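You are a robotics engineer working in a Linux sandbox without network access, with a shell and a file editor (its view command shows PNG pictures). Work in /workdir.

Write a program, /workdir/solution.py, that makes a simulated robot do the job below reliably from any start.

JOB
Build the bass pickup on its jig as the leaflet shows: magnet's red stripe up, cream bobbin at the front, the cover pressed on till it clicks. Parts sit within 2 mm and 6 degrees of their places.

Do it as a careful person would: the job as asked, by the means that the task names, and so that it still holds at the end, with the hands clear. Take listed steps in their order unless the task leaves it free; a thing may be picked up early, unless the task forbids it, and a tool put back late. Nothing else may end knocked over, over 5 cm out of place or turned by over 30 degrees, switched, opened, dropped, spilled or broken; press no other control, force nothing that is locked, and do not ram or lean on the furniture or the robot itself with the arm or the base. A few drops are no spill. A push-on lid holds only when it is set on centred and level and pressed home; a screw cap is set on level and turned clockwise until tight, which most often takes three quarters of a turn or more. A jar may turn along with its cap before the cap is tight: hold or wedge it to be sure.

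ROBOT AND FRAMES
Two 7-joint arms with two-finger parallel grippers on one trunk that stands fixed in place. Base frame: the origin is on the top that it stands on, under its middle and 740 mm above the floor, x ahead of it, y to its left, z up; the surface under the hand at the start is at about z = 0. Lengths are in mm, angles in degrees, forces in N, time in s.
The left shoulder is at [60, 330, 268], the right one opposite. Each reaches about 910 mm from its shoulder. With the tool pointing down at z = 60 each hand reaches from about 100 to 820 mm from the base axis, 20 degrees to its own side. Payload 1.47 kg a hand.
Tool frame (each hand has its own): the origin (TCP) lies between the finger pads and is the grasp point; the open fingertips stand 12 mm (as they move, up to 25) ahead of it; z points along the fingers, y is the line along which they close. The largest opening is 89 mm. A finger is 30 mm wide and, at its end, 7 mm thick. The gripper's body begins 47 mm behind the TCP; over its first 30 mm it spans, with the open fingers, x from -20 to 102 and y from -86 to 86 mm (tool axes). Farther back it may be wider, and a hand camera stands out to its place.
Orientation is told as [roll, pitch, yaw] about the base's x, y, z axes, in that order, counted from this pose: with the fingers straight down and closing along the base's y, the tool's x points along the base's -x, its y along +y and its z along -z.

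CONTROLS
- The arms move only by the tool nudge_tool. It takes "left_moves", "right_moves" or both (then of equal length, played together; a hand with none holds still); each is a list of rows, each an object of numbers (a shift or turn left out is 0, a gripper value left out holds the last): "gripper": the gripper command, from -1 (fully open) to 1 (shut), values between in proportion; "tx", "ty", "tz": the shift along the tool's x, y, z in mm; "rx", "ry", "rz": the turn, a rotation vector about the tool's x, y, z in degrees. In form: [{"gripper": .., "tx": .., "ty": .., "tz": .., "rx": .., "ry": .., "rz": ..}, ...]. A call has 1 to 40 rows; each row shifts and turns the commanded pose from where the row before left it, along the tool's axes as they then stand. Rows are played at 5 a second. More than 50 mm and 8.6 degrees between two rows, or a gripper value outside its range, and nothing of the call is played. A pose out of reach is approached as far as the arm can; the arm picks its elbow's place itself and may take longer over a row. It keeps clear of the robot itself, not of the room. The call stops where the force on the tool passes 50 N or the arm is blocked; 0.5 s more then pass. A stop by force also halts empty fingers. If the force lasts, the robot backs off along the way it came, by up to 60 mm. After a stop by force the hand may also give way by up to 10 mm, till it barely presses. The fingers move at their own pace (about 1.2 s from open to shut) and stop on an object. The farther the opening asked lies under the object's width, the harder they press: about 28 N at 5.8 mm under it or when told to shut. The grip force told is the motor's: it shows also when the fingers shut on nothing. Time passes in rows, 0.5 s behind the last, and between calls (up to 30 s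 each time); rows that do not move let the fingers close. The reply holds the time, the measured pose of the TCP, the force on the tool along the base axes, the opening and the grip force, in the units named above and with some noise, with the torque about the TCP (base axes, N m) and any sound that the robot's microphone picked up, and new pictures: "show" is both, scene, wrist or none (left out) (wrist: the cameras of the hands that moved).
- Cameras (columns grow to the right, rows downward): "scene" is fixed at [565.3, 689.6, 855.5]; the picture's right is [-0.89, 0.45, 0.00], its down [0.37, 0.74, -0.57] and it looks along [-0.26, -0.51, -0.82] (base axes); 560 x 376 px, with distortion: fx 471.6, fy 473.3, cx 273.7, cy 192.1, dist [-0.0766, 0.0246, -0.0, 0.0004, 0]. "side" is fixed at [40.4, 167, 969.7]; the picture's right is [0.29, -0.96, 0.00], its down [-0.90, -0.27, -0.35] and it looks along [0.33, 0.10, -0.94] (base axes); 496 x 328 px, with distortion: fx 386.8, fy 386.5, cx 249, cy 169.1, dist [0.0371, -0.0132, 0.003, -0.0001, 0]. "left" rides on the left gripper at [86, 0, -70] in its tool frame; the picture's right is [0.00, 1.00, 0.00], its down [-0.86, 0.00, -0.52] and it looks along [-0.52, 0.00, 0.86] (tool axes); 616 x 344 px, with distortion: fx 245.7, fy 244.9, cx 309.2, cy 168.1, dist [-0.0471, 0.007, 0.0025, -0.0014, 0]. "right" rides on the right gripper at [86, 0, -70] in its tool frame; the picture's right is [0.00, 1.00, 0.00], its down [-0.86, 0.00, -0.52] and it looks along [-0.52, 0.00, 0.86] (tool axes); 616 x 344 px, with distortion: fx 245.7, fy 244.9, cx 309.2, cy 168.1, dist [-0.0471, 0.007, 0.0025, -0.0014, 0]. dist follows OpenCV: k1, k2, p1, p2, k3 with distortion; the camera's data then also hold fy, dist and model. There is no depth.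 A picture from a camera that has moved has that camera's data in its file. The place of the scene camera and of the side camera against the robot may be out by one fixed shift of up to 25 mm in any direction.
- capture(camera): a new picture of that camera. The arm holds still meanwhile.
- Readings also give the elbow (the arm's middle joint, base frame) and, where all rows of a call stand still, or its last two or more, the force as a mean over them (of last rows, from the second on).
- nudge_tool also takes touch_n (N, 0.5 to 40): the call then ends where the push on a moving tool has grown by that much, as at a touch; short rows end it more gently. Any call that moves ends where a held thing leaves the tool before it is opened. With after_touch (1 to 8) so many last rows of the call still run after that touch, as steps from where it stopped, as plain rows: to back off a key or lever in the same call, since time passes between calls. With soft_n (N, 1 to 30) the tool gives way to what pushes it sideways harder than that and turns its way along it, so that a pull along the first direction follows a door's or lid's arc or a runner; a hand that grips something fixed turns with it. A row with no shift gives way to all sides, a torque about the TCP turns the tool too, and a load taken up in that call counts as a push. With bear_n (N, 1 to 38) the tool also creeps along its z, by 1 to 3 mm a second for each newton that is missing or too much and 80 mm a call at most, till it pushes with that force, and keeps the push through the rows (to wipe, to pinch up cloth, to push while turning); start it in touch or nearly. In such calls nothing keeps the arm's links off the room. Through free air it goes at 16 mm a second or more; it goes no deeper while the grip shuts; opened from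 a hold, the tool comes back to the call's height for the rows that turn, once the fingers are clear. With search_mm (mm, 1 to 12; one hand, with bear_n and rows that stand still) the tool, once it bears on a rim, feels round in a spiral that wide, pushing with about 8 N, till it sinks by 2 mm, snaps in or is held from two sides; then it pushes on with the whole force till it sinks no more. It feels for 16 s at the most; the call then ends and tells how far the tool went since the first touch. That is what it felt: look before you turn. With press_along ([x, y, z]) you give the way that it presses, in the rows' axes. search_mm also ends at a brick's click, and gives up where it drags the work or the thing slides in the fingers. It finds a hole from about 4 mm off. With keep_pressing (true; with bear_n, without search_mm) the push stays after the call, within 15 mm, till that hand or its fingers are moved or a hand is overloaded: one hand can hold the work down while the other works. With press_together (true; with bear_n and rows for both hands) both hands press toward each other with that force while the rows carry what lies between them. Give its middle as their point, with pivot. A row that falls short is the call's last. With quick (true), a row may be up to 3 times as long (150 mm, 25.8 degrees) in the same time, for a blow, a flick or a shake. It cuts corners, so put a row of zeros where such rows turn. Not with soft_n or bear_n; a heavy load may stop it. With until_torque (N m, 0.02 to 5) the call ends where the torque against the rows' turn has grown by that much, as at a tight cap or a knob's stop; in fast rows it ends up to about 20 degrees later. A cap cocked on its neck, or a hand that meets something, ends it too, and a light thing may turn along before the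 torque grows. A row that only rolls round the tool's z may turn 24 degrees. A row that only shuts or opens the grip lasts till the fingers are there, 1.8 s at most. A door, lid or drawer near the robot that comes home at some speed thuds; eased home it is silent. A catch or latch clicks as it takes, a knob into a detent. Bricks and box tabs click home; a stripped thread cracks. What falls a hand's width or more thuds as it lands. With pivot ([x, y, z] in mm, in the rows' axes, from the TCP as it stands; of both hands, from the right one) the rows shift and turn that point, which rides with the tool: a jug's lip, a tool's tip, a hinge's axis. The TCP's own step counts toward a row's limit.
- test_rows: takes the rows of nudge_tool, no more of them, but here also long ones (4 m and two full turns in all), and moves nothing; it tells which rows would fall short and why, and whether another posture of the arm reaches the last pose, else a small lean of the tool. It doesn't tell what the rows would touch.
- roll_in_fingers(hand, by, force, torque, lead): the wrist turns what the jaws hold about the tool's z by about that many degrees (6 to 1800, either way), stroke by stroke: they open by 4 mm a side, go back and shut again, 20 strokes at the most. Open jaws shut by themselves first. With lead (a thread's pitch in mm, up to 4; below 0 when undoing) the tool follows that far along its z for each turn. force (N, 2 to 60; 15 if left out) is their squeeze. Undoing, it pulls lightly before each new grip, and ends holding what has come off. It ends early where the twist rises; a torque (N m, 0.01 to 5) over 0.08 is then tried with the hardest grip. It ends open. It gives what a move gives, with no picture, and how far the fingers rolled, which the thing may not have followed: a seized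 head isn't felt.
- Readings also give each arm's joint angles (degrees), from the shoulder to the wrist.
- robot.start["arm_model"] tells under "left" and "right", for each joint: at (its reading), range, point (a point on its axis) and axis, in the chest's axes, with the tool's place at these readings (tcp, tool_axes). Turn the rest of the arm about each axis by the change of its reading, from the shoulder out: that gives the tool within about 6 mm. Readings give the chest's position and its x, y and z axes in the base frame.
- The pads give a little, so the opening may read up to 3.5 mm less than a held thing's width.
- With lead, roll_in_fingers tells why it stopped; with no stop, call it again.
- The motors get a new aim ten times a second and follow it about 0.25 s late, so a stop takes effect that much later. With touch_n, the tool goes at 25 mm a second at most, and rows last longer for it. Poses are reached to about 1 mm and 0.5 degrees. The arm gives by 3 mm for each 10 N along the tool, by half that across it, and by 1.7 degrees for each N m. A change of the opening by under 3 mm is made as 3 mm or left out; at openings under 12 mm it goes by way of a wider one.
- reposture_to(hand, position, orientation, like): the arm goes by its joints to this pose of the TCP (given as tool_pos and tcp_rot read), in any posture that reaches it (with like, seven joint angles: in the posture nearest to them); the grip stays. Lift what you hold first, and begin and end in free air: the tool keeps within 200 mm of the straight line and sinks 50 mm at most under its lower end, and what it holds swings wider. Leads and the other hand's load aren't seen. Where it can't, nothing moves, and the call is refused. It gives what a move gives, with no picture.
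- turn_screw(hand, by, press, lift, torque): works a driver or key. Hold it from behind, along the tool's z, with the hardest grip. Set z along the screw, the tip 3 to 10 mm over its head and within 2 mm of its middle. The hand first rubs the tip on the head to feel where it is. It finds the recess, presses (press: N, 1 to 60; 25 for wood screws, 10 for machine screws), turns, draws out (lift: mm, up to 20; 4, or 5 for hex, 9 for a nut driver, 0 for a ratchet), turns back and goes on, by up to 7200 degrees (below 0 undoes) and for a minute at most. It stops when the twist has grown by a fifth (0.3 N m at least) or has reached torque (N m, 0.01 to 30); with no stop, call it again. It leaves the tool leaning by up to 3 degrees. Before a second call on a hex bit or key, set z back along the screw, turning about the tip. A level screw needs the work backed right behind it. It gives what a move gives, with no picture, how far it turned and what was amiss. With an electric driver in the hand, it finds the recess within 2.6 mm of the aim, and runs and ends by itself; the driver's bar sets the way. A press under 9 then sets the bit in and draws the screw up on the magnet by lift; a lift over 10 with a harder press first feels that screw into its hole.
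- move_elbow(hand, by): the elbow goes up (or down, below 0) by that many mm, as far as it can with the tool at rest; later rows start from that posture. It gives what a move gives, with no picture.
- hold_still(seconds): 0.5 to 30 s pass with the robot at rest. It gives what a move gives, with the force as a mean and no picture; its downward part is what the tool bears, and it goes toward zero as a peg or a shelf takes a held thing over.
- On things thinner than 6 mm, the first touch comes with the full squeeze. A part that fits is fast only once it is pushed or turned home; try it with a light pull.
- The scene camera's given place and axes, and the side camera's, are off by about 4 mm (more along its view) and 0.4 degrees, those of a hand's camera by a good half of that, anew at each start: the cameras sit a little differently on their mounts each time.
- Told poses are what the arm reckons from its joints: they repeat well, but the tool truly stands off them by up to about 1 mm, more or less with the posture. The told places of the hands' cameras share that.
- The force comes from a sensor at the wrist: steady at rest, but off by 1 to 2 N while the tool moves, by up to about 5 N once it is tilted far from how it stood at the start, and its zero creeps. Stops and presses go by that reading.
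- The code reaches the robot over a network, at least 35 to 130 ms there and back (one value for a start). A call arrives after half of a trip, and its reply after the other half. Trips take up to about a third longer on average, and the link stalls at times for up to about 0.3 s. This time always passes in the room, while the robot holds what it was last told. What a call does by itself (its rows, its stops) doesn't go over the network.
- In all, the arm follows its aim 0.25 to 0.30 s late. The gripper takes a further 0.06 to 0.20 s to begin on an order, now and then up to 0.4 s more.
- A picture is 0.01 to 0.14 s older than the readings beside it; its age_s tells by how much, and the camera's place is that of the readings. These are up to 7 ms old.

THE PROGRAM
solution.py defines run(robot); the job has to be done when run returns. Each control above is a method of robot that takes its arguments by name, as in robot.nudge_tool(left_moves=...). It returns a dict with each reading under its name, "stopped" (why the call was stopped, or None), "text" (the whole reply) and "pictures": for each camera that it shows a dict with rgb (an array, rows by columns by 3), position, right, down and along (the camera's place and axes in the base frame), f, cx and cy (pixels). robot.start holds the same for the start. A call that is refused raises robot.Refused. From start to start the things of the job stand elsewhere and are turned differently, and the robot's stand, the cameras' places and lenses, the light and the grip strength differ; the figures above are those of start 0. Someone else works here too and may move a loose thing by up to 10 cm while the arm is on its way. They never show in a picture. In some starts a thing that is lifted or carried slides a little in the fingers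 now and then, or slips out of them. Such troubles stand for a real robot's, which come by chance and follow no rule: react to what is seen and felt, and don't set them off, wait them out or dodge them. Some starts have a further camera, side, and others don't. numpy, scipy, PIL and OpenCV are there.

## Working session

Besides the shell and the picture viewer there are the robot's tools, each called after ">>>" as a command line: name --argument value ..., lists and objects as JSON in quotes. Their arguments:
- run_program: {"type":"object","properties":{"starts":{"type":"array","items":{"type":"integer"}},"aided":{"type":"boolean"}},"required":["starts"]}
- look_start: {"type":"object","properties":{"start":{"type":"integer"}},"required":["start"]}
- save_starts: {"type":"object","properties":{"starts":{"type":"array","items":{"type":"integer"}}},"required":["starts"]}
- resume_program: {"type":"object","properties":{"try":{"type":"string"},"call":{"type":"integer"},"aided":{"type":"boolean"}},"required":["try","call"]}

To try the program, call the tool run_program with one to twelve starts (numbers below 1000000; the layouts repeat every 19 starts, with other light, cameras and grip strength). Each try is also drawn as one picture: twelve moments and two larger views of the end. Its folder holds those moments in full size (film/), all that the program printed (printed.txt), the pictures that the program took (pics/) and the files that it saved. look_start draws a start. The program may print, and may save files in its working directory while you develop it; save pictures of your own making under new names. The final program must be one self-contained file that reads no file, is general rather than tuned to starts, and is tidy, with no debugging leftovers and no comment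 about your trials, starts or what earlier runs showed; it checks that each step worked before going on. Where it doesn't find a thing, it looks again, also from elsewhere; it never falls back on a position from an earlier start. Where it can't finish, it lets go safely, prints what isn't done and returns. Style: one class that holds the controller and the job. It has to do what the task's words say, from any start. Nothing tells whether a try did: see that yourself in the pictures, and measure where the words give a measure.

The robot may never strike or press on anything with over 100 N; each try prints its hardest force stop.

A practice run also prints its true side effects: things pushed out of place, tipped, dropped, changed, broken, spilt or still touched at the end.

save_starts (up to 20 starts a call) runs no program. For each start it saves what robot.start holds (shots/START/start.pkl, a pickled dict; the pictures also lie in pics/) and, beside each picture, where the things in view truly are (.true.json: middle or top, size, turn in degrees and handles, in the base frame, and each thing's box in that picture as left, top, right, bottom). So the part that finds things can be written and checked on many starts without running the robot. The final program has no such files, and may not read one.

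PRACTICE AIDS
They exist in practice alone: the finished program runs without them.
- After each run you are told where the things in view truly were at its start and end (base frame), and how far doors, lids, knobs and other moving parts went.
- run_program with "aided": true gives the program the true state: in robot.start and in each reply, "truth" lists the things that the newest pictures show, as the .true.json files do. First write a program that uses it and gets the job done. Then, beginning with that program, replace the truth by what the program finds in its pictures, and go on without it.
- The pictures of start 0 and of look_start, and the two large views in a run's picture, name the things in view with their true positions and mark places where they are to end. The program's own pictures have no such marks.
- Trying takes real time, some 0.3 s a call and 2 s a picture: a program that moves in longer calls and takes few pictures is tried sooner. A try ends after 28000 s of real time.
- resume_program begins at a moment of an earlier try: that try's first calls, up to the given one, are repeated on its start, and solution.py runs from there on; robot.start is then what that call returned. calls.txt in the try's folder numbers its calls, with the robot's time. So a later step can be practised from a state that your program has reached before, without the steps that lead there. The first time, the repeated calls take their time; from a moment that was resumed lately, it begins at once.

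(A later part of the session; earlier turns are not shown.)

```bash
                count=24, grips=[(yaw, 9.5) for yaw in range(0, 360, 20)], tips=(15,), slides=(0,),
                leans=(0, 12, 22, 32, -15, -30), entered=13.0, let_go=6.0)
LYING_POLE = describe("lying pole", (POLE_LENGTH, 9.5, 9.5), lying_pole_pattern, face=6, reach=22, cell=1.5,
                      yaws=range(0, 180, 15), count=12, grips=((0, 9.5), (180, 9.5), (90, 25), (270, 25)),
                      tips=(1, 3.5), slides=(0, 5, -5, 11, -11, 17, -17))
PARTS = (PLATE, MAGNET, CREAM_BOBBIN, BLACK_BOBBIN, COVER)
POLE_HOLES = [(bobbin, x) for bobbin in (CREAM_BOBBIN, BLACK_BOBBIN) for x in HOLE_X]


class PickupBuilder:
    def __init__(self, robot):
        self.robot = robot
        self.readings = dict(robot.start)
        self.hand = "left"
        self.aim = {hand: self.tool(hand) for hand in SHOULDER}
        self.mount = {}
        self.jig_by_hand = {}
        self.jig = self.leaflet = None
        self.things = []
        self.wood = np.zeros((0, 3))
        self.letdowns = []
        self.look_again_at = None
        self.held = None
        self.built = {}
        self.poles_in = 0
        self.clicked = False
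        self.setbacks = 0
        self.random = np.random.default_rng(0)

    # Moving

    def tool(self, hand=None):
        hand = hand or self.hand
        roll, pitch, yaw = self.readings[hand + "_tcp_rot"]
        return frame(self.readings[hand + "_tool_pos"], yaw, pitch, roll) @ DOWN

    def opening(self):
        return self.readings[self.hand + "_opening"]

    def azimuth(self, pose):
        return bearing(pose[:2, 3] - SHOULDER[self.hand])

    def winding(self, pose):
        """The hand's yaw against its arm, from -360 to 0, which is what the last joint allows."""
        winding = (yaw_of(pose @ DOWN) - self.azimuth(pose)) % 360 - 360
        if abs(winding + 180) > 168:
            present = self.readings[self.hand + "_joint angles"][6] * (1 if self.hand == "left" else -1) - 180
            winding += 360 * round((present - winding) / 360) * (abs(present + 180) > 120)
        return winding

    def between(self, start, end, stride, turn=8.0):
        yaws = [self.azimuth(pose) + self.winding(pose) for pose in (start, end)]
        first, last = [np.r_[pose[:3, 3], to_step(frame(yaw=-yaw) @ pose @ DOWN)[3:], yaw]
                       for yaw, pose in zip(yaws, (start, end))]
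        count = int(np.ceil(max(norm((last - first)[:3]) / stride, norm((last - first)[3:]) / turn) - 1e-3))
        return [frame(at[:3], at[6]) @ from_step(np.r_[0, 0, 0, at[3:6]]) @ DOWN
                for at in np.linspace(first, last, count + 1)[1:]]

    def path(self, waypoints, stride, turn=8.0):
        starts = [self.aim[self.hand], *waypoints]
        return [pose for start, end in zip(starts, waypoints) for pose in self.between(start, end, stride, turn)]

    def rows_for(self, poses):
        aim, rows = self.aim[self.hand], []
        for pose in poses:
            step = np.round(to_step(inv(aim) @ pose), 1)
            rows.append(dict(zip(("tx", "ty", "tz", "rx", "ry", "rz"), step.tolist())))
            aim = aim @ from_step(step)
        return rows, aim

    def play(self, rows, opening=None, show="none", **options):
        if opening is not None:
            rows[0]["gripper"] = float(np.clip(1 - 2 * opening / FULL_OPENING, -1, 1))
        try:
            reply = self.robot.nudge_tool(**{self.hand + "_moves": rows}, show=show, **options)
        except self.robot.Refused as refusal:
            raise RuntimeError(f"a move was refused: {refusal}") from refusal
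        self.readings.update(reply)
        if reply["stopped"]:
            self.aim[self.hand] = self.tool()
        if self.held and self.held.kind is COVER:
            self.clicked |= any(sound in reply["text"].partition("heard:")[2] for sound in ("snap", "click"))
        if self.held and self.opening() < self.held.width - 4:
            self.look_again_at, self.held = self.tool()[:2, 3], None
            raise RuntimeError("the part slipped out of the fingers")
        return reply

    def move(self, *waypoints, stride=45.0, rest=0, opening=None, show="none", **options):
        """Play a path; False if it was stopped or fell short."""
        poses = self.path(waypoints, stride)
        poses += [waypoints[-1]] * max(rest, not poses)
        for first in range(0, len(poses), 40):
            rows, aim = self.rows_for(poses[first:first + 40])
            reply = self.play(rows, opening, show if first + 40 >= len(poses) else "none", **options)
            miss = to_step(inv(aim) @ self.tool())
            strain = 0.3 * norm(reply[self.hand + "_ft_force"])
            if reply["stopped"] or norm(miss[:3]) > 4 + strain or norm(miss[3:]) > 3:
                self.aim[self.hand] = self.tool()
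                return False
            self.aim[self.hand] = aim
        return True

    def grip(self, opening):
        self.play([{}], opening)

    def rise(self, height, **options):
        return self.move(raised(self.aim[self.hand], height), stride=15, **options)

    def way_out(self, place, margin=0.0):
        """Directions away from whatever tall thing stands too near for the hand to turn freely."""
        columns = ((SHOULDER[self.hand], 200), (SHOULDER[OTHER[self.hand]], 230), (np.zeros(2), 220))
        pushes = [unit(place - foot) for foot, room in columns if norm(place - foot) < room + margin]
        if self.leaflet is not None:
            along, behind, _ = carry(inv(self.leaflet), (*place, 0))
            if abs(along) < 320 + margin and behind > -110 - margin:
                pushes.append(-self.leaflet[:2, 1])
        return pushes

    def in_the_open(self, place):
        for _ in range(60):
            pushes = self.way_out(place)
            if not pushes or self.jig is None:
                break
            place = place + 8 * unit(sum(pushes) + 1.2 * unit(self.jig[:2, 3] - place))
        return place

    def route(self, goal, cruise=CRUISE):
        """Waypoints up, out into the open, across while turning, in and down."""
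        start = self.aim[self.hand]
        change = to_step(inv(start) @ goal)
        if norm(goal[:2, 3] - start[:2, 3]) < 25 and norm(change[3:]) < 20:
            return [goal]
        legs = []
        for end in (start, goal):
            leg = [raised(end, max(0, cruise - end[2, 3]))]
            if tilt_of(end) > 35:
                leg.append(frame(leg[0][:3, 3], yaw_of(end @ DOWN)) @ DOWN)
            legs.append(leg + [moved_to(leg[-1], self.in_the_open(end[:2, 3]))])
        crossing = self.between(legs[0][-1], legs[1][-1], 20, 360)
        if self.jig is not None and any(self.way_out(pose[:2, 3], -15) for pose in crossing):
            legs[0].append(moved_to(crossing[len(crossing) // 2], self.jig[:2, 3]))
        return legs[0] + legs[1][::-1] + [goal]

    def go(self, goal, cruise=CRUISE, **options):
        if not self.move(*self.route(goal, cruise), stride=30 if self.held else 45, **options):
            raise RuntimeError(f"the {self.hand} hand did not get where it was sent")

    def park(self):
        """Swing the arm away from the jig, but no nearer to the wall than the leaflet stands."""
        shoulder, to_jig = SHOULDER[self.hand], inv(self.jig)

        def behind(place):
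            return carry(to_jig, (*place, 0))[1]

        limit = max(behind(self.leaflet[:2, 3]) + 100, behind(shoulder) + 30)
        ahead, places = bearing(self.jig[:2, 3] - shoulder), [shoulder + 230 * unit(self.jig[:2, 3] - shoulder)]
        for radius in (230, 320, 400):
            for swing in range(0, 101, 5):
                place = shoulder + radius * heading(ahead + swing * np.sign(shoulder[1]))
                if behind(place) > limit:
                    break
                places.append(place)
        place = max(places, key=lambda place: norm(place - self.jig[:2, 3]))
        goal = frame((*place, PARK_HEIGHT), bearing(place - shoulder) - 180) @ DOWN
        halfway = shoulder + max(norm(place - shoulder), 300) * unit(unit(place - shoulder) + heading(ahead))
        start = raised(self.aim[self.hand], PARK_HEIGHT - self.aim[self.hand][2, 3])
        self.go(frame((*halfway, PARK_HEIGHT), bearing(halfway - shoulder) - 180) @ DOWN, start[2, 3], opening=FULL_OPENING)
        if not self.move(goal):
            raise RuntimeError(f"the {self.hand} arm could not be parked")

    def change_hands(self):
        self.park()
        self.hand = OTHER[self.hand]
        if self.hand in self.jig_by_hand:
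            self.jig = self.jig_by_hand[self.hand]
        else:
            self.calibrate()

    # Choosing poses

    def obstacles(self, place, skip=None):
        jig = [top_face(148, 78, 6.5), top_face(192, 22, 3), top_face(120, 32, 18)]
        jig += [carry(self.built[kind.name], top_face(*kind.size)) for kind in PARTS if kind.name in self.built]
        ring = arc(0, 0, 0, 1, 24)[:, :3]
        columns = [ring * radius + (*foot, z) for z in range(0, 400, 20)
                   for foot, radius in ((SHOULDER["left"], 65), (SHOULDER["right"], 65), ((0, 0), 45))]
        sheet = carry(self.leaflet @ frame(roll=54) @ frame((0, 164, 0)), top_face(460, 328, 4, 10))
        loose = [carry(thing.pose, top_face(*thing.kind.size)) for thing in self.things if thing is not skip]
        points = np.vstack([carry(self.jig, np.vstack(jig)), *columns, sheet, self.wood, *loose])
        return points[norm(points[:, :2] - place, axis=1) < 200 + points[:, 2]]

    @staticmethod
    def crowding(pose, opening, obstacles):
        points = carry(inv(pose), obstacles)
        points = points[(points[:, 2] < 35) & (abs(points[:, 1]) < 110)]
        near = points[abs(points[:, 0]) < 25]
        return 4 * max(0, 2.5 - clearance(near, finger_boxes(opening))) + max(0, 12 - clearance(points, BODY_BOXES))

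    def wrist_radius(self, pose):
        return norm(pose[:2, 3] - 300 * pose[:2, 2] - SHOULDER[self.hand])

    def within_reach(self, pose, approach):
        place = pose[:2, 3]
        if not (self.way_out(place, 30) or self.wrist_radius(pose) > 600 or tilt_of(pose) > 25
                or norm(place - self.tool(OTHER[self.hand])[:2, 3]) < 300):
            return True
        rows = self.rows_for(self.path(self.route(raised(pose, approach)) + [pose], 200, 60))[0]
        try:
            return "every row is in reach" in self.robot.test_rows(**{self.hand + "_moves": rows})["text"]
        except self.robot.Refused:
            return False

    def choose(self, options, skip=None, approach=45.0, worst=np.inf):
        """The cheapest option that the arm reaches, with crowding and a wound-up wrist counted in."""
        options = [option for option in options
                   if 180 < self.wrist_radius(option.pose) < 700 and abs(self.winding(option.pose) + 180) < 158]
        if not options:
            return None
        obstacles = self.obstacles(options[0].pose[:2, 3], skip)
        for option in options:
            radius = self.wrist_radius(option.pose)
            option.cost += (self.crowding(option.pose, option.opening, obstacles)
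                            + (abs(self.winding(option.pose) + 180) / 130) ** 3 + max(0, 210 - radius, radius - 660) / 10)
        ranked = sorted((option for option in options if option.cost < worst), key=lambda option: option.cost)
        refused = []
        for option in ranked:
            if any(norm(to_step(inv(pose) @ option.pose)[3:]) < 5 for pose in refused):
                continue
            if self.within_reach(option.pose, approach):
                return option
            refused.append(option.pose)
            if len(refused) >= 16:
                break
        return None

    def grasp_option(self, thing, local, width, cost):
        return SimpleNamespace(pose=thing.pose @ local, local=local, width=width, cost=cost,
                               opening=min(width + 2 * FINGER_GAP, FULL_OPENING))

    def grasps(self, thing):
        kind = thing.kind
        return [self.grasp_option(thing, hand_pose((*(slide * heading(yaw)), tips + abs(lean) / 8), yaw, lean, width), width,
                                  abs(slide) / 6 + abs(lean) / 8 + (tips - kind.tips[0]) / 2 + (width - kind.grips[0][1]) / 8
                                  + self.random.random() * self.letdowns_at(thing.pose) * 3)
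                for yaw, width in kind.grips for slide in kind.slides for tips in kind.tips for lean in kind.leans
                if width != POLE_LENGTH or abs(slide) < 12]

    def plan_grasp(self, thing):
        grasp = self.choose(self.grasps(thing), thing)
        if grasp is None:
            self.change_hands()
            grasp = self.choose(self.grasps(thing), thing)
        if grasp is None:
            raise RuntimeError(f"neither hand reaches the {thing.kind.name}")
        return grasp

    # Seeing

    def view_of(self, camera, picture):
        told = np.eye(4)
        u, _, vt = np.linalg.svd(np.array([picture["right"], picture["down"], picture["along"]], float).T)
        told[:3, :3], told[:3, 3] = u @ vt, picture["position"]
        on_hand = camera in SHOULDER
        return SimpleNamespace(camera=camera, told=told, classes=None,
                               image=cv2.GaussianBlur(np.asarray(picture["rgb"], np.float32), (0, 0), 0.6),
                               focal=np.array([picture["f"], picture.get("fy", picture["f"])]),
                               centre=np.array([picture["cx"], picture["cy"]]), dist=picture.get("dist", np.zeros(5)),
                               tool=self.tool(camera) if on_hand else np.eye(4),
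                               fingers=finger_boxes(self.readings[camera + "_opening"]) if on_hand else [])

    def look(self, pose, cruise=CRUISE, **options):
        self.go(pose, cruise, rest=3, show="wrist", **options)
        pictures = self.readings.pop("pictures", None) or {}
        if self.hand not in pictures:
            pictures = self.robot.capture(camera=self.hand)["pictures"]
        return self.view_of(self.hand, pictures[self.hand])

    def look_from(self, place, height, yaws):
        """One picture of a place from about each of these directions, as far as the arm can."""
        views = []
        for yaw in yaws:
            choice = self.choose([SimpleNamespace(pose=hand_pose((*place, height), yaw + turn, lean, FULL_OPENING),
                                                  opening=FULL_OPENING, cost=abs(turn) / 15 + abs(lean) / 8)
                                  for turn in (0, 25, -25) for lean in (0, 20, -15)], approach=0, worst=12)
            if choice:
                views.append(self.look(choice.pose, opening=FULL_OPENING))
        return views

    def look_round(self, place, height, offset=0):
        yaws = [bearing(place - SHOULDER[self.hand]) + winding + offset for winding in CAMERA_ROUND]
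        return self.look_from(place, height, yaws if self.winding(self.aim[self.hand]) < -180 else yaws[::-1])

    def camera(self, view):
        return view.told @ self.mount.get(view.camera, np.eye(4))

    def project(self, view, points, camera=None):
        camera = self.camera(view) if camera is None else camera
        local = (points - camera[:3, 3].astype(points.dtype)) @ camera[:3, :3].astype(points.dtype)
        depth = np.maximum(local[..., 2], 1e-3)
        x, y = np.clip(local[..., 0] / depth, -2, 2), np.clip(local[..., 1] / depth, -2, 2)
        k1, k2, p1, p2, k3 = map(float, view.dist)
        r = x * x + y * y
        k = 1 + r * (k1 + r * (k2 + r * k3))
        bent = np.stack([x * k + 2 * p1 * x * y + p2 * (r + 2 * x * x), y * k + p1 * (r + 2 * y * y) + 2 * p2 * x * y], -1)
        return bent * view.focal.astype(points.dtype) + view.centre.astype(points.dtype)

    def sample(self, view, points, colours):
        """The class maps at these points; all are zero behind the fingers and outside the picture."""
        if view.classes is None:
            free = np.ones(view.image.shape[:2], np.float32)
            for low, high in view.fingers:
                corners = np.stack(np.meshgrid(*zip(low - 1, high + 1)), -1).reshape(-1, 3)
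                pixels = self.project(view, carry(view.tool, corners))
                cv2.fillConvexPoly(free, cv2.convexHull(np.round(pixels).astype(np.int32)), 0)
            view.classes = [layer * free for layer in np.moveaxis(colour_classes(view.image), 2, 0)]
        pixels = self.project(view, points.astype(np.float32))
        return np.array([cv2.remap(view.classes[colour], pixels, None, cv2.INTER_LINEAR) for colour in colours])

    def mosaic(self, views, centre, half, height, cell, colours):
        axis = cell * np.arange(-(half // cell), half // cell + 1)
        x, y = np.meshgrid(centre[0] + axis, centre[1] + axis)
        points = np.dstack([x, y, np.full_like(x, height)]).astype(np.float32)
        total = 0
        for view in views:
            eye = self.camera(view)[:3, 3].tolist()
            squared = (points[..., 0] - eye[0]) ** 2 + (points[..., 1] - eye[1]) ** 2 + (height - eye[2]) ** 2
            total = total + self.sample(view, points, [*colours, SEEN]) * (200 * (eye[2] - height) / squared) ** 2
        return dict(zip(colours, total / (total[-1] + 1e-3))), points

    def search(self, kind, views, centre, radius, allowed=None):
        """The places within a circle that match a kind's pattern best."""
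        axis = kind.cell * np.arange(-(kind.reach // kind.cell), kind.reach // kind.cell + 1)
        x, y = np.meshgrid(axis, axis)
        colours = sorted({term[1] for term in kind.pattern(x, y)})
        maps, points = self.mosaic(views, centre, radius + kind.reach, kind.face, kind.cell, colours)
        best, best_yaw = np.zeros((2, *points.shape[:2]), np.float32)
        for yaw in kind.yaws:
            cos, sin = heading(yaw)
            score = 1.0
            for region, colour, at_none, at_all in kind.pattern(cos * x + sin * y, cos * y - sin * x):
                share = cv2.filter2D(maps[colour], -1, np.float32(region / region.sum()), borderType=cv2.BORDER_CONSTANT)
                score = score * np.maximum(at_none + (at_all - at_none) * share, 0)
            best_yaw[score > best] = yaw
            best = np.maximum(best, score)
        keep = (best > 0.05) & (norm(points[..., :2] - centre, axis=2) <= radius)
        places, scores, yaws = points[keep].astype(float), best[keep], best_yaw[keep]
        if allowed:
            scores *= allowed(places)
        found = []
        while len(found) < kind.count and scores.any():
            at = scores.argmax()
            found.append(SimpleNamespace(kind=kind, score=float(scores[at]), pose=frame((*places[at, :2], 0), yaws[at])))
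            scores[norm(places - places[at], axis=1) < 0.75 * kind.reach] = 0
        return found

    def align(self, kind, guess, views, spread):
        """Rough pose in all six freedoms, by sampling for the best match of the colour pattern."""
        x, y = self.random.uniform(-kind.reach, kind.reach, (2, 30000))
        terms = [(np.c_[x[region], y[region], np.full(region.sum(), kind.face)][:250], *rest)
                 for region, *rest in kind.pattern(x, y)]
        mean, scatter = np.zeros(6), np.diag(np.square(spread))
        for _ in range(16):
            steps = self.random.multivariate_normal(mean, scatter, 160)
            turns = Rotation.from_rotvec(steps[:, 3:], degrees=True).as_matrix()
            score = -0.004 * ((steps / spread) ** 2).sum(1)
            for points, colour, at_none, at_all in terms:
                placed = carry(guess, points @ turns.transpose(0, 2, 1) + steps[:, None, :3])
                share, seen = sum(self.sample(view, placed, [colour, SEEN]).sum(2) for view in views)
                score += np.log(np.maximum(at_none + (at_all - at_none) * share / (seen + 1), 0.01))
            best = steps[np.argsort(-score)[:24]]
            mean, scatter = best.mean(0), 0.6 * np.cov(best.T) + 0.4 * scatter
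        return guess @ from_step(mean)

    def screened(self, view, points, pose, boxes, margin=0.0):
        eye = carry(inv(pose), self.camera(view)[:3, 3])
        rays = carry(inv(pose), points) - eye
        rays[rays == 0] = 1e-9
        hidden = np.zeros(len(points), bool)
        for low, high in boxes:
            a, b = (low - margin - eye) / rays, (high + margin - eye) / rays
            enter, leave = np.minimum(a, b).max(1), np.maximum(a, b).min(1)
            hidden |= (enter < leave) & (enter < 1) & (leave > 0)
        return hidden

    def visible_edges(self, view, outline, pose, screens):
        points, depth = carry(pose, outline[:, :3]), outline[:, 6]
        pixels = self.project(view, points)
        tangent = self.project(view, carry(pose, outline[:, :3] + 0.3 * outline[:, 3:6])) - pixels
        normal = tangent[:, ::-1] * [1, -1] / (norm(tangent, axis=1)[:, None] + 1e-9)
        wall = abs(((self.project(view, points + depth[:, None] * pose[:3, 2]) - pixels) * normal).sum(1))
        outward = np.c_[outline[:, 4], -outline[:, 3], 0 * depth] @ pose[:3, :3].T
        facing = ((self.camera(view)[:3, 3] - points) * outward).sum(1) > 0
        seen = (depth == 0) | (facing & (wall > 3)) | ((depth < 0) & (~facing | (wall < 0.6)))
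        seen &= np.all((pixels > 4) & (pixels < np.array(view.image.shape[1::-1]) - 5), axis=1)
        seen &= ~self.screened(view, points, view.tool, view.fingers, 1.0)
        for screen_pose, boxes in screens:
            seen &= ~self.screened(view, points, screen_pose, boxes)
        return outline[seen, :3], pixels[seen], normal[seen]

    @staticmethod
    def nearest_edges(view, pixels, normal, reach):
        offsets = np.arange(-reach - 1, reach + 1.01, 0.25)
        profile = 0
        for side in (-1, 0, 1):
            at = (pixels + side * normal[:, ::-1] * [1, -1])[:, None] + offsets[:, None] * normal[:, None]
            profile = profile + cv2.remap(view.image, at.astype(np.float32), None, cv2.INTER_CUBIC) / 3
        slope = norm(profile[:, 4:] - profile[:, :-4], axis=2)
        before, here, after, offsets = slope[:, :-2], slope[:, 1:-1], slope[:, 2:], offsets[3:-3]
        merit = (here >= before) * (here > after) * np.sqrt(here) * np.exp(-0.5 * (offsets / (0.7 * reach)) ** 2)
        best = (np.arange(len(pixels)), merit.argmax(1))
        curve = np.minimum(before[best] - 2 * here[best] + after[best], -1e-6)
        offset = offsets[best[1]] + 0.125 * (before[best] - after[best]) / curve
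        return pixels + offset[:, None] * normal, (merit[best] > 0) & (here[best] > 2.5)

    def fit(self, outline, guess, views, spread, screens=(), reaches=(6, 4, 2.5, 1.5, 1.5)):
        """Pose of an outline, and the share of it that lies on edges.

        With twelve values in spread, the last six are for the camera's mount, which is fitted too.
        """
        spread, hand = np.array(spread, float), views[0].camera
        state = np.zeros(len(spread))

        def misses(state):
            pose, mount = guess @ from_step(state), from_step(state[6:]) if len(state) > 6 else self.mount.get(hand)
            return np.concatenate([[]] + [
                ((self.project(view, carry(pose, points), view.told @ mount) - edges) * normal).sum(1)
                for view, points, edges, normal in matches])

        for reach in reaches:
            if len(state) > 6:
                self.mount[hand] = from_step(state[6:])
            matches, expected = [], 0
            for view in views:
                points, pixels, normal = self.visible_edges(view, outline, guess @ from_step(state), screens)
                if len(pixels):
                    edges, found = self.nearest_edges(view, pixels, normal, reach)
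                    matches.append((view, points[found], edges[found], normal[found]))
                    expected += len(pixels)
            miss = misses(state)
            slopes = np.array([(misses(state + 1e-3 * axis) - miss) / 1e-3 for axis in np.eye(len(state))]).T
            for _ in range(4):
                weighted = slopes.T / (1 + (miss / max(0.4, reach / 4)) ** 2)
                change = -np.linalg.solve(weighted @ slopes + np.diag(spread ** -2), weighted @ miss + state / spread ** 2)
                state, miss = state + change, miss + slopes @ change
        return guess @ from_step(state), (abs(miss) < 0.7).sum() / max(expected, len(outline) / 4)

    def screens(self, skip=None):
        """The parts on the jig, as boxes that hide edges behind them."""
        screens = [(self.jig, [box((-59, 59), (-15, 15), (7, 17))])]
        for kind in PARTS:
            if kind.name in self.built and kind is not skip:
                length, width, _ = kind.size
                screens.append((self.jig @ self.built[kind.name],
                                [box((-length / 2, length / 2), (-width / 2, width / 2), (0, kind.face - 0.5))]))
        return screens

    # Finding things

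    def turn_and_look(self):
        start = self.aim[self.hand]
        way = 90 if self.winding(start) < -180 else -90
        views = []
        for turn in range(1, 4):
            if abs(self.winding(start) + way * turn + 180) < 165:
                if not self.move(start @ frame(yaw=-way * turn), rest=3, opening=FULL_OPENING, show="wrist"):
                    break
                views.append(self.view_of(self.hand, self.readings["pictures"][self.hand]))
        return views

    def off_the_robot(self, places, margin):
        feet = ((SHOULDER["left"], 65), (SHOULDER["right"], 65), (np.zeros(2), 45))
        return np.all([norm(places[:, :2] - foot, axis=1) > radius + margin for foot, radius in feet], 0)

    def find_jig(self):
        """Find the jig and the leaflet from afar, park one arm and measure the jig with the other."""
        pictures = self.robot.start["pictures"]
        views = [self.view_of(hand, pictures[hand]) for hand in SHOULDER if hand in pictures]
        for self.hand in SHOULDER:
            views += self.turn_and_look()
        sources = [views] + [[self.view_of(name, picture)] for name, picture in pictures.items() if name not in SHOULDER]
        for source in sources:
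            for jig in self.search(JIG, source, (350, 0), 650, lambda places: self.off_the_robot(places, 70)):
                leaflets = self.search(LEAFLET, source, jig.pose[:2, 3], 420)
                if jig.score < 0.35 or not leaflets:
                    continue
                self.leaflet = leaflets[0].pose
                self.jig = jig.pose @ frame(yaw=0 if carry(inv(jig.pose), self.leaflet[:3, 3])[1] > 0 else 180)
                self.hand = max(SHOULDER, key=lambda hand: norm(self.jig[:2, 3] - SHOULDER[hand]))
                try:
                    self.change_hands()
                    return
                except RuntimeError as trouble:
                    print(f"Looking for the jig again: {trouble}")
        raise RuntimeError("the jig was not found")

    def calibrate(self):
        """Measure the jig and how this hand's camera sits on its mount, from four sides."""
        views = self.look_round(self.jig[:2, 3], 110)
        found = self.search(JIG, views, self.jig[:2, 3], 40) if len(views) > 2 else []
        if not found:
            raise RuntimeError("the jig is not where it seemed to be")
        if not self.jig_by_hand:
            self.jig = found[0].pose @ frame(yaw=0 if found[0].pose[:2, 0] @ self.jig[:2, 0] > 0 else 180)
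        outline = JIG_BASE if self.built else np.r_[JIG_BASE, JIG_BLOCK]
        pose, quality = self.fit(outline, self.jig, views, LYING_FLAT + (3, 3, 3, 0.3, 0.3, 0.3), self.screens(),
                                 (10, 7, 5, 4, 3, 2, 1.5, 1.5))
        if quality < 0.55:
            raise RuntimeError("the jig could not be measured")
        self.jig = frame((*pose[:2, 3], 0), yaw_of(pose))
        if not self.jig_by_hand:
            turned = self.jig @ frame(yaw=180)
            self.jig = max((self.jig, turned), key=lambda jig: self.lettering(views, jig))
            self.note_things(views + self.look_round(self.jig[:2, 3], 235, 20), self.jig[:2, 3], 400)
        self.jig_by_hand[self.hand] = self.jig

    def lettering(self, views, jig):
        """How much print there is where the jig, in this pose, would have the word FRONT."""
        strip = carry(jig @ frame((0, -31, 0)), top_face(50, 8, 6.4, 0.7))[None]
        amount = 0
        for view in views:
            if carry(inv(jig), self.camera(view)[:3, 3])[1] < 20:
                shades = cv2.remap(view.image, self.project(view, strip).astype(np.float32), None, cv2.INTER_LINEAR).mean(2)
                amount = max(amount, np.mean(shades < 0.8 * np.percentile(shades, 75)))
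        return amount

    def on_free_table(self, places, margin):
        on_jig, on_leaflet = carry(inv(self.jig), places).T, carry(inv(self.leaflet), places).T
        jig = np.minimum(slab(*on_jig[:2], 148, 78), slab(*on_jig[:2], 192, 22))
        return self.off_the_robot(places, 5) & (jig > margin) & ((on_leaflet[1] < -5) | (abs(on_leaflet[0]) > 215))

    def note_things(self, views, centre, radius):
        """Replace what is known within a circle by what these pictures show."""
        self.things = [thing for thing in self.things if norm(thing.pose[:2, 3] - centre) > radius]
        for kind in PARTS:
            if kind.name not in self.built:
                found = self.search(kind, views, centre, radius, lambda places: self.on_free_table(places, -np.inf))
                self.things += [thing for thing in found if thing.score > max(0.12, 0.7 * found[0].score)]
        parts = list(self.things)

        def unclaimed(places, margin=2.0):
            free = self.on_free_table(places, margin)
            for part in parts:
                free &= slab(*carry(inv(part.pose), places).T[:2], *part.kind.size[:2]) > 4
            return free

        maps, points = self.mosaic(views, centre, radius, 11, 2.0, [WOOD])
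        wood = points[cv2.erode(maps[WOOD], np.ones((2, 2))) > 0.5] + [0, 0, 1]
        self.wood = np.r_[self.wood[norm(self.wood[:, :2] - centre, axis=1) > radius],
                          wood[unclaimed(wood) & (norm(wood[:, :2] - centre, axis=1) <= radius)]]
        poles = [thing for kind in (POLE, LYING_POLE) for thing in self.search(kind, views, centre, radius, unclaimed)]
        for pole in sorted(poles, key=lambda pole: -pole.score):
            rivals = [thing for thing in self.things if thing.kind in (POLE, LYING_POLE) and thing.kind is not pole.kind]
            if pole.score > 0.22 and all(norm(rival.pose[:2, 3] - pole.pose[:2, 3]) > 20 for rival in rivals):
                self.things.append(pole)

    def survey(self, place, height=150, radius=210):
        reach = place - SHOULDER[self.hand]
        centre = self.in_the_open(SHOULDER[self.hand] + min(norm(reach), 600) * unit(reach))
        views = self.look_round(centre, height)
        if views:
            self.note_things(views, centre, radius + norm(centre - place) / 2)

    def letdowns_at(self, pose):
        return sum(norm(place - pose[:2, 3]) < 10 for place in self.letdowns)

    def find(self, *kinds):
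        """The most promising loose thing of these kinds, surveying further afield as needed."""
        if self.look_again_at is not None:
            place, self.look_again_at = self.look_again_at, None
            self.survey(place)
        ring = [carry(self.jig, (*(230 * heading(angle)), 0))[:2] for angle in range(0, 360, 60)]
        places = [self.jig[:2, 3]] + ring
        while True:
            merits = [(thing.score * 0.6 ** self.letdowns_at(thing.pose), thing) for thing in self.things if thing.kind in kinds]
            merit, thing = max(merits, key=lambda pair: pair[0], default=(0, None))
            if merit > 0.25 or (thing and not places):
                return thing
            if not places:
                raise RuntimeError(f"no {kinds[0].name} was found")
            self.survey(places.pop(0))

    # Handling things

    def measure(self, thing, grasp):
        """Look at a part from two sides and fit its pose, flat on the table or leaning on something."""
        kind, place, yaw = thing.kind, thing.pose[:2, 3], yaw_of(grasp.pose @ DOWN)
        views = self.look_from(place, 85, [yaw + (90 if self.winding(grasp.pose) < -180 else -90)])
        views.append(self.look(raised(grasp.pose, 55), opening=FULL_OPENING))
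        found = self.search(kind, views, place, 25)
        if not found:
            raise RuntimeError(f"the {kind.name} is no longer there")
        flat, flat_quality = self.fit(kind.outline, found[0].pose, views, LYING_FLAT)
        thing.pose, quality = flat, flat_quality
        for _ in range(3):
            rough = self.align(kind, raised(found[0].pose, 5), views, (5, 5, 8, 9, 9, 4))
            pose, free_quality = self.fit(kind.outline, rough, views, ANY_POSE)
            if free_quality > max(quality, flat_quality + 0.05):
                thing.pose, quality = pose, free_quality
            if quality > 0.75:
                break
        if quality < 0.5:
            raise RuntimeError(f"the {kind.name} could not be measured")

    def measure_pole(self, pole, grasp):
        views = [self.look(raised(grasp.pose, 45), opening=32)]
        found = self.search(POLE, views, pole.pose[:2, 3], 5)
        if not found or found[0].score < 0.25:
            raise RuntimeError("no pole stands there")
        pole.pose = self.fit(POLE.outline, found[0].pose, views, (2, 2) + (0.01,) * 4, reaches=(2.5, 2, 1.5))[0]
        grasp.pose = pole.pose @ grasp.local

    def measure_lying_pole(self, pole):
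        views = self.look_round(pole.pose[:2, 3], 80)
        fine = SimpleNamespace(**{**vars(LYING_POLE), "cell": 0.7, "yaws": range(0, 180, 3)})
        found = self.search(fine, views, pole.pose[:2, 3], 10) if views else []
        if not found or found[0].score < 0.25:
            raise RuntimeError("no pole lies there")
        pole.pose = found[0].pose

    def take(self, thing, grasp):
        self.go(raised(grasp.pose, 32), opening=grasp.opening, rest=2)
        self.move(grasp.pose, stride=5, touch_n=5, rest=1)
        short = self.tool()[2, 3] - grasp.pose[2, 3]
        if short > 3:
            raise RuntimeError(f"the fingers met something beside the {thing.kind.name}")
        self.grip(0)
        if abs(self.opening() - grasp.width) > 2.5:
            self.grip(grasp.opening)
            raise RuntimeError(f"the {thing.kind.name} is not between the fingers")
        local = inv(self.tool()) @ thing.pose
        local[1, 3] = inv(grasp.local)[1, 3]
        self.held = SimpleNamespace(kind=thing.kind, pose=local, width=self.opening(), opening=grasp.opening)
        self.things = [other for other in self.things if other is not thing]
        self.rise(45)

    def release(self):
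        held, self.held = self.held, None
        self.grip(held.opening)

    def put_down(self):
        """Set what the hand holds on a free spot of the mat."""
        kind, local, shoulder = self.held.kind, self.held.pose, SHOULDER[self.hand]
        spots = [spot for spot in carry(self.jig, top_face(500, 440, 0, 20))[:, :2]
                 if 330 < norm(spot - shoulder) < 560 and not self.way_out(spot)]
        everything = np.vstack([self.obstacles(spot)[::3, :2] for spot in spots[::25]])
        room = cKDTree(everything).query(spots)[0]
        for index in np.argsort(-room)[:12]:
            spot, options = spots[index], []
            obstacles = self.obstacles(spot)
            for turn in range(0, 360, 30):
                pose = frame((*spot, 0), bearing(spot - shoulder) + turn)
                later = min(self.crowding(option.pose, option.opening, obstacles) + abs(self.wrist_radius(option.pose) - 400) / 50
                            for option in self.raising_grasps(SimpleNamespace(pose=pose))) if kind is LYING_POLE else 0
                options.append(SimpleNamespace(pose=pose @ inv(local), thing=pose, opening=self.held.opening, cost=later))
            choice = self.choose(options, worst=12)
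            if choice:
                break
        else:
            raise RuntimeError(f"there is no room to put the {kind.name} down")
        self.go(raised(choice.pose, 45), choice.pose[2, 3] + 55)
        self.move(raised(choice.pose, -6), stride=3, touch_n=4)
        self.release()
        self.things.append(SimpleNamespace(kind=kind, score=1.0, pose=choice.thing))
        self.rise(45)

    def raising_grasps(self, pole):
        """Leaning grips with a corner of the fingers on either end of a lying pole."""
        lean = np.radians(-RAISING_LEAN)
        tips = (2.5 - POLE_LENGTH / 2 + 15 * np.cos(lean), 0, 15 * np.sin(lean) - 1)
        return [self.grasp_option(pole, frame(yaw=yaw) @ hand_pose(tips, 0, RAISING_LEAN, 9.5), 9.5, 0) for yaw in (0, 180)]

    def stand_up(self, pole):
        """Stand a lying pole on its end, or first move it to where there is room for that."""
        self.plan_grasp(pole)
        self.measure_lying_pole(pole)
        grasp = None if self.letdowns_at(pole.pose) % 2 else self.choose(self.raising_grasps(pole), pole, worst=6)
        if grasp:
            self.take(pole, grasp)
            upright = frame(yaw=yaw_of(grasp.local @ DOWN)) @ frame((POLE_LENGTH / 2, 0, POLE_RADIUS), pitch=-90)
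            self.held.kind, self.held.pose = POLE, self.held.pose @ upright
        else:
            self.take(pole, self.plan_grasp(pole))
        self.put_down()

    # Building

    def seat_of(self, kind):
        if kind is POLE:
            bobbin, x = POLE_HOLES[self.poles_in]
            return self.jig @ self.built[bobbin.name] @ frame((x, 0, PLATE_TOP - bobbin.seat[2]))
        if kind is PLATE:
            return self.jig @ frame(kind.seat)
        return self.jig @ raised(self.built[PLATE.name], -PLATE.seat[2]) @ frame(kind.seat)

    def check_hold(self, view):
        """Measure the part in the fingers, where it may have slid or swung about the closing line."""
        kind, guess = self.held.kind, view.tool @ self.held.pose
        spread = np.array((0.5, 6, 4, 6, 0.4, 0.4) if kind is PLATE else (6, 0.5, 4, 0.3, 6, 0.4))
        pose, quality = self.fit(kind.outline, guess, [view], spread)
        for _ in range(3):
            if quality < 0.75:
                again = self.fit(kind.outline, self.align(kind, guess, [view], spread * 1.3), [view], spread)
                pose, quality = max((pose, quality), again, key=lambda result: result[1])
        if quality < 0.5:
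            raise RuntimeError(f"the {kind.name} could not be measured in the fingers")
        self.held.pose = inv(view.tool) @ pose

    def insert(self):
        """Carry the held part over its seat and lower it in, feeling for the way if it bears too early."""
        kind = self.held.kind
        seat = self.seat_of(kind)
        start = yaw_of(self.held.pose @ DOWN) if kind is POLE else 0
        turns = range(0, 360, 30 if kind is POLE else 180)
        seats = [seat @ frame(yaw=turn - yaw_of(inv(self.held.pose) @ DOWN) * (kind is POLE)) for turn in turns]
        choice = self.choose([SimpleNamespace(pose=raised(pose @ inv(self.held.pose), 12), seat=pose, opening=self.held.width,
                                              cost=4.0 * (turn % 180 != 0)) for turn, pose in zip(turns, seats)])
        if choice is None:
            raise RuntimeError(f"the {kind.name} cannot be brought to the jig in this grip")
        hover = (54 if len(self.built) > 2 else 44) - seat[2, 3]
        for _ in range(3):
            above = raised(choice.seat @ inv(self.held.pose), hover)
            if kind is POLE:
                self.go(above, above[2, 3], rest=2)
            else:
                self.check_hold(self.look(above, above[2, 3]))
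            goal = choice.seat @ inv(self.held.pose)
            self.move(raised(goal, hover - 2), rest=1)
            self.move(raised(goal, kind.let_go), stride=2.5, touch_n=5)
            if self.tool()[2, 3] - goal[2, 3] > kind.entered:
                down = -self.tool()[2, :3]
                self.play([{}, {}, {}], bear_n=8, search_mm=5, press_along=np.round(down, 3).tolist())
                self.aim[self.hand] = self.tool()
            if self.tool()[2, 3] - goal[2, 3] < kind.entered + 1:
                return
            self.rise(above[2, 3] - self.tool()[2, 3])
        raise RuntimeError(f"the {kind.name} did not go in")

    def press_home(self):
        """Push the cover down, still in the grip, until it clicks."""
        for _ in range(9):
            if self.clicked or abs(self.readings[self.hand + "_ft_force"][2]) > 40:
                break
            self.move(raised(self.aim[self.hand], -2), stride=1, rest=2)
        if not self.clicked:
            raise RuntimeError("the cover did not click")
        self.move(raised(self.tool(), 0.3), stride=2, rest=1)

    def check_seated(self, kind):
        """Measure a part that has just been released on the jig."""
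        seat, yaw = self.seat_of(kind), yaw_of(self.aim[self.hand] @ DOWN)
        side = 90 if self.winding(self.aim[self.hand]) < -180 else -90
        views = [self.look(raised(self.aim[self.hand], 50))] + self.look_from(seat[:2, 3], 105, [yaw + side])
        pose, quality = self.fit(kind.outline, seat, views, (3, 3, 3, 2, 3, 3), self.screens(), (4, 3, 2, 1.5, 1.5))
        off = to_step(inv(seat) @ pose)
        if quality < 0.5 or norm(off[:2]) > 1.8 or off[2] > 1.6 or abs(off[3]) > 4 or norm(off[4:]) > 2.5:
            self.things.append(SimpleNamespace(kind=kind, score=1.0, pose=pose))
            raise RuntimeError(f"the {kind.name} does not sit right")
        pose = inv(self.jig) @ pose
        self.built[kind.name] = frame((*pose[:2, 3], kind.seat[2]), yaw_of(pose))
        self.things = [thing for thing in self.things if thing.kind is not kind]

    def check_pole_seated(self):
        seat = self.seat_of(POLE)
        view = self.look(raised(self.aim[self.hand], 45), opening=None)
        pose, quality = self.fit(POLE.outline, seat, [view], (2, 2) + (0.01,) * 4, reaches=(2.5, 2, 1.5))
        self.poles_in += 1

    def fit_part(self, kind):
        self.target = thing = self.find(kind)
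        self.measure(thing, self.plan_grasp(thing))
        self.take(thing, self.plan_grasp(thing))
        self.target = None
        self.insert()
        if kind is COVER:
            self.press_home()
        self.release()
        self.check_seated(kind)

    def fit_pole(self):
        self.target = pole = self.find(POLE, LYING_POLE)
        if pole.kind is LYING_POLE:
            self.stand_up(pole)
            return
        grasp = self.plan_grasp(pole)
        self.measure_pole(pole, grasp)
        self.take(pole, grasp)
        self.target = None
        self.insert()
        self.release()
        self.check_pole_seated()

    def recover(self):
        """Get the hand free and clear after a setback."""
        if self.target is not None and not self.held and self.look_again_at is None:
            self.look_again_at = self.target.pose[:2, 3]
            self.letdowns.append(self.look_again_at)
            self.things = [thing for thing in self.things if thing is not self.target]
        self.target = None
        self.aim[self.hand] = self.tool()
        self.rise(max(CRUISE - self.tool()[2, 3], 0))
        if self.held:
            self.put_down()

    def persist(self, step, done):
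        troubled = False
        while not done():
            try:
                if troubled:
                    troubled = False
                    self.recover()
                step()
            except RuntimeError as trouble:
                print(f"Setback: {trouble}")
                troubled = True
                self.setbacks += 1
                if self.setbacks > MAX_SETBACKS:
                    raise

    def build(self):
        self.target = None
        self.find_jig()
        for kind in PARTS:
            if kind is COVER:
                self.survey(self.jig[:2, 3], 200, 280)
                self.persist(self.fit_pole, lambda: self.poles_in == len(POLE_HOLES))
            self.persist(lambda: self.fit_part(kind), lambda: kind.name in self.built)

    def run(self):
        try:
            self.build()
            print("The pickup is built and the cover has clicked.")
        except RuntimeError as trouble:
            print(f"Giving up: {trouble}")
        self.recover()
        self.rise(100)


def run(robot):
    PickupBuilder(robot).run()
EOF
cat > devtail.py <<'EOF'


# ---- development only ----
import pickle, time, traceback, sys, os
def fm(T): return np.round(np.r_[T[:3,3],Rotation.from_matrix(T[:3,:3]).as_euler('xyz',degrees=True)],1).tolist()
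class Rec:
    def __init__(s,r,log=None):
        s.r=r; s.start=r.start; s.Refused=r.Refused; s.log=[('start',None,r.start)]
    def __getattr__(s,k):
        f=getattr(s.r,k)
        def g(**a):
            try: out=f(**a)
            except s.Refused as e: s.log.append((k,a,str(e))); raise
            s.log.append((k,a,out)); return dict(out)
        return g
def short(x):
    if isinstance(x,np.ndarray): return str(fm(x if x[2,2]>-.2 else x@DOWN) if x.shape==(4,4) else np.round(x,1).tolist() if x.size<8 else x.shape).replace(' ','')
    if isinstance(x,SimpleNamespace):
        d=vars(x)
        if 'pattern' in d: return x.name
        if 'told' in d: return 'v%s'%d.get('n','')
        return '<'+' '.join(short(d[k]) if k in('kind','pose') else k[0]+'=%.2f'%d[k] for k in ('kind','pose','score','cost') if k in d)+'>'
    if isinstance(x,(list,tuple)): return '['+' '.join(short(y) for y in x[:6])+('..%d'%len(x) if len(x)>6 else '')+']'
    if isinstance(x,(float,np.floating)): return '%.2f'%x
    return 'fn' if callable(x) else str(x)
def instrument(b,out):
    depth=[0]; b.views=[]; b.t0=time.time()
    def w(t): out.write('%s%s\n'%(' '*depth[0],t)); out.flush()
    b.w=w
    def stamp(): return '#%d t%.0f r%.0f'%(len(b.robot.log)-1,b.readings['clock'],time.time()-b.t0)
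    def wrap(name,enter=True,res=False,args=slice(None)):
        f=getattr(b,name)
        def g(*a,**k):
            if enter: w('%s(%s) %s'%(name,' '.join(short(x) for x in a[args]),stamp()))
            depth[0]+=1
            try: r=f(*a,**k)
            except RuntimeError as e:
                if not getattr(e,'seen',0): e.seen=1; w('!! %s %s'%(e,stamp()))
                raise
            finally: depth[0]-=1
            if res: w('%s%s -> %s'%(name,'' if enter else '(%s)'%' '.join(short(x) for x in a[args]),short(r)))
            return r
        setattr(b,name,g)
    for n in 'find_jig calibrate park survey fit_part fit_pole measure measure_pole measure_lying_pole take put_down stand_up insert press_home check_seated check_pole_seated recover release'.split(): wrap(n)
    wrap('fit',False,True,slice(2,3)); wrap('align',False,True,slice(0,0)); wrap('choose',False,True,slice(0,0)); wrap('lettering',False,True,slice(0,0))
    f0=b.search
    def search(kind,views,centre,radius,*a):
        r=f0(kind,views,centre,radius,*a)
        if radius<100 or kind in (JIG,LEAFLET): w('search(%s) -> %s'%(short(views),short(r[:2])))
        return r
    b.search=search
    f1=b.note_things
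    def note(*a):
        f1(*a); w('things '+short(a[0])+' '+'; '.join('%s %.0f,%.0f %.2f'%(t.kind.name,*t.pose[:2,3],t.score) for t in b.things))
    b.note_things=note
    f2=b.view_of
    def view_of(*a):
        v=f2(*a); v.n=len(b.robot.log)-1; b.views.append(v)
        for o in b.views[:-16]: o.classes=None
        return v
    b.view_of=view_of
    f3=b.play
    def play(rows,opening=None,show='none',**k):
        n=len(b.robot.log)
        try: return f3(rows,opening,show,**k)
        finally:
            r=b.robot.log[-1][2]; h=b.hand
            if isinstance(r,dict) and (k or r['stopped'] or 'heard' in r['text'] or len(rows)==1 or abs(r[h+'_ft_force'][2])>4):
                w('play#%d %s %s F%s op%.1f gf%.0f %s %s'%(n,list(k),short(b.tool()),short(np.array(r[h+'_ft_force'])),b.opening(),r[h+'_grip_force'],(r['stopped'] or '').partition(': ')[2][:44],r['text'].partition('heard:')[2].split('\n')[0]))
    b.play=play
    f4=b.check_hold
    def hold(v):
        old=b.held.pose; f4(v); w('hold change %s'%short(to_step(inv(old)@b.held.pose)))
    b.check_hold=hold
    f5=b.within_reach
    def wr(pose,ap):
        r=f5(pose,ap)
        if not r: w('unreachable %s %s'%(short(pose),str(b.robot.log[-1][2].get('text','') if isinstance(b.robot.log[-1][2],dict) else b.robot.log[-1][2])[:130].replace('\n',' ')))
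        return r
    b.within_reach=wr
def run(robot):
    rec=Rec(robot); b=PickupBuilder(rec); instrument(b,open('trace.txt','w'))
    try: JOB(b)
    except Exception: b.w(traceback.format_exc()); print('CRASH',traceback.format_exc()[-300:])
    finally: pickle.dump(rec.log,open('rec.pkl','wb'))
def JOB(b): b.run()
EOF
cat > build.sh <<'EOF'
#!/bin/bash
# ./build.sh          -> main + dev tail ; ./build.sh x.py -> plus an experiment ; ./build.sh final -> main only
cd /workdir
if [ "$1" = final ]; then cp main.py solution.py; else cat main.py devtail.py $1 > solution.py; fi
python -c "import solution"
EOF
chmod +x build.sh; ./build.sh
```

```text
(no output)
```

>>> run_program --starts '[7]'

```text
start 7: the program ran to its end; ended at 1753 s after 691 calls; force stops 0; side effects: none; picture: runs/015_start7/film.png
truly, at the start (base frame, mm): brass baseplate middle [331.0, 348.0, 9.0], turned 137.0 degrees; bar magnet middle [495.0, 213.0, 3.0], turned 84.0 degrees; cream bobbin middle [551.0, 188.0, 7.0], turned -104.0 degrees; black bobbin middle [484.0, 288.0, 7.0], turned 45.0 degrees; pole piece middle [367.0, -18.0, 13.0], turned 100.0 degrees; pole piece middle [217.0, 6.0, 13.0], turned 12.0 degrees; pole piece middle [262.0, -16.0, 13.0], turned -137.0 degrees; pole piece middle [312.0, 246.0, 13.0], turned -120.0 degrees; pole piece middle [217.0, 335.0, 13.0], turned 100.0 degrees; pole piece middle [247.0, 166.0, 13.0], turned -79.0 degrees; pole piece middle [157.0, 246.0, 13.0], turned 54.0 degrees; pole piece middle [234.0, 212.0, 13.0], turned 115.0 degrees; pickup cover middle [331.0, 70.0, 11.0], turned -7.0 degrees; magnet rest middle [424.0, 127.0, 5.0], turned -135.0 degrees; leaflet middle [611.0, 5.0, 133.0], turned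 -139.0 degrees; pole rack middle [191.0, 92.0, 7.0], turned -135.0 degrees
truly, at the end (base frame, mm): brass baseplate middle [353.0, 198.0, 29.0], turned 45.0 degrees; bar magnet middle [353.0, 198.0, 25.0], turned -134.0 degrees; cream bobbin middle [345.0, 207.0, 35.0], turned 45.0 degrees; black bobbin middle [361.0, 190.0, 35.0], turned 45.0 degrees; pole piece middle [367.0, -18.0, 13.0], turned 100.0 degrees; pole piece middle [217.0, 6.0, 13.0], turned 12.0 degrees; pole piece middle [262.0, -16.0, 13.0], turned -137.0 degrees; pole piece middle [312.0, 246.0, 13.0], turned -120.0 degrees; pole piece middle [217.0, 335.0, 13.0], turned 100.0 degrees; pole piece middle [247.0, 166.0, 13.0], turned -79.0 degrees; pole piece middle [157.0, 246.0, 13.0], turned 54.0 degrees; pole piece middle [234.0, 212.0, 13.0], turned 115.0 degrees; pickup cover middle [331.0, 70.0, 11.0], turned -7.0 degrees; magnet rest middle [424.0, 127.0, 5.0], turned -135.0 degrees; baseplate rest middle [456.0, 371.0, 6.0], turned -135.0 degrees; pole rack middle [191.0, 92.0, 7.0], turned -135.0 degrees
Setback: the part slipped out of the fingers
Setback: the left hand did not get where it was sent
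Setback: neither hand reaches the black bobbin
Setback: the fingers met something beside the black bobbin
Setback: the black bobbin could not be measured
Setback: the black bobbin could not be measured
Setback: the black bobbin could not be measured
Setback: the black bobbin could not be measured
Setback: the black bobbin could not be measured
Setback: the black bobbin could not be measured
Setback: the black bobbin could not be measured
Setback: the black bobbin could not be measured
Setback: the black bobbin could not be measured
Setback: the black bobbin could not be measured
Setback: the black bobbin could not be measured
Setback: the black bobbin could not be measured
Setback: the black bobbin could not be measured
Setback: the black bobbin could not be measured
Setback: the black bobbin could not be measured
Setback: the black bobbin could not be measured
Setback: the black bobbin could not be measured
Setback: the black bobbin could not be measured
Setback: the black bobbin could not be measured
Setback: the black bobbin could not be measured
Setback: the black bobbin could not be measured
Setback: the black bobbin could not be measured
Setback: the black bobbin could not be measured
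Setback: the black bobbin could not be measured
Setback: the black bobbin could not be measured
Setback: the black bobbin could not be measured
Setback: the black bobbin could not be measured
Giving up: the black bobbin could not be measured
```

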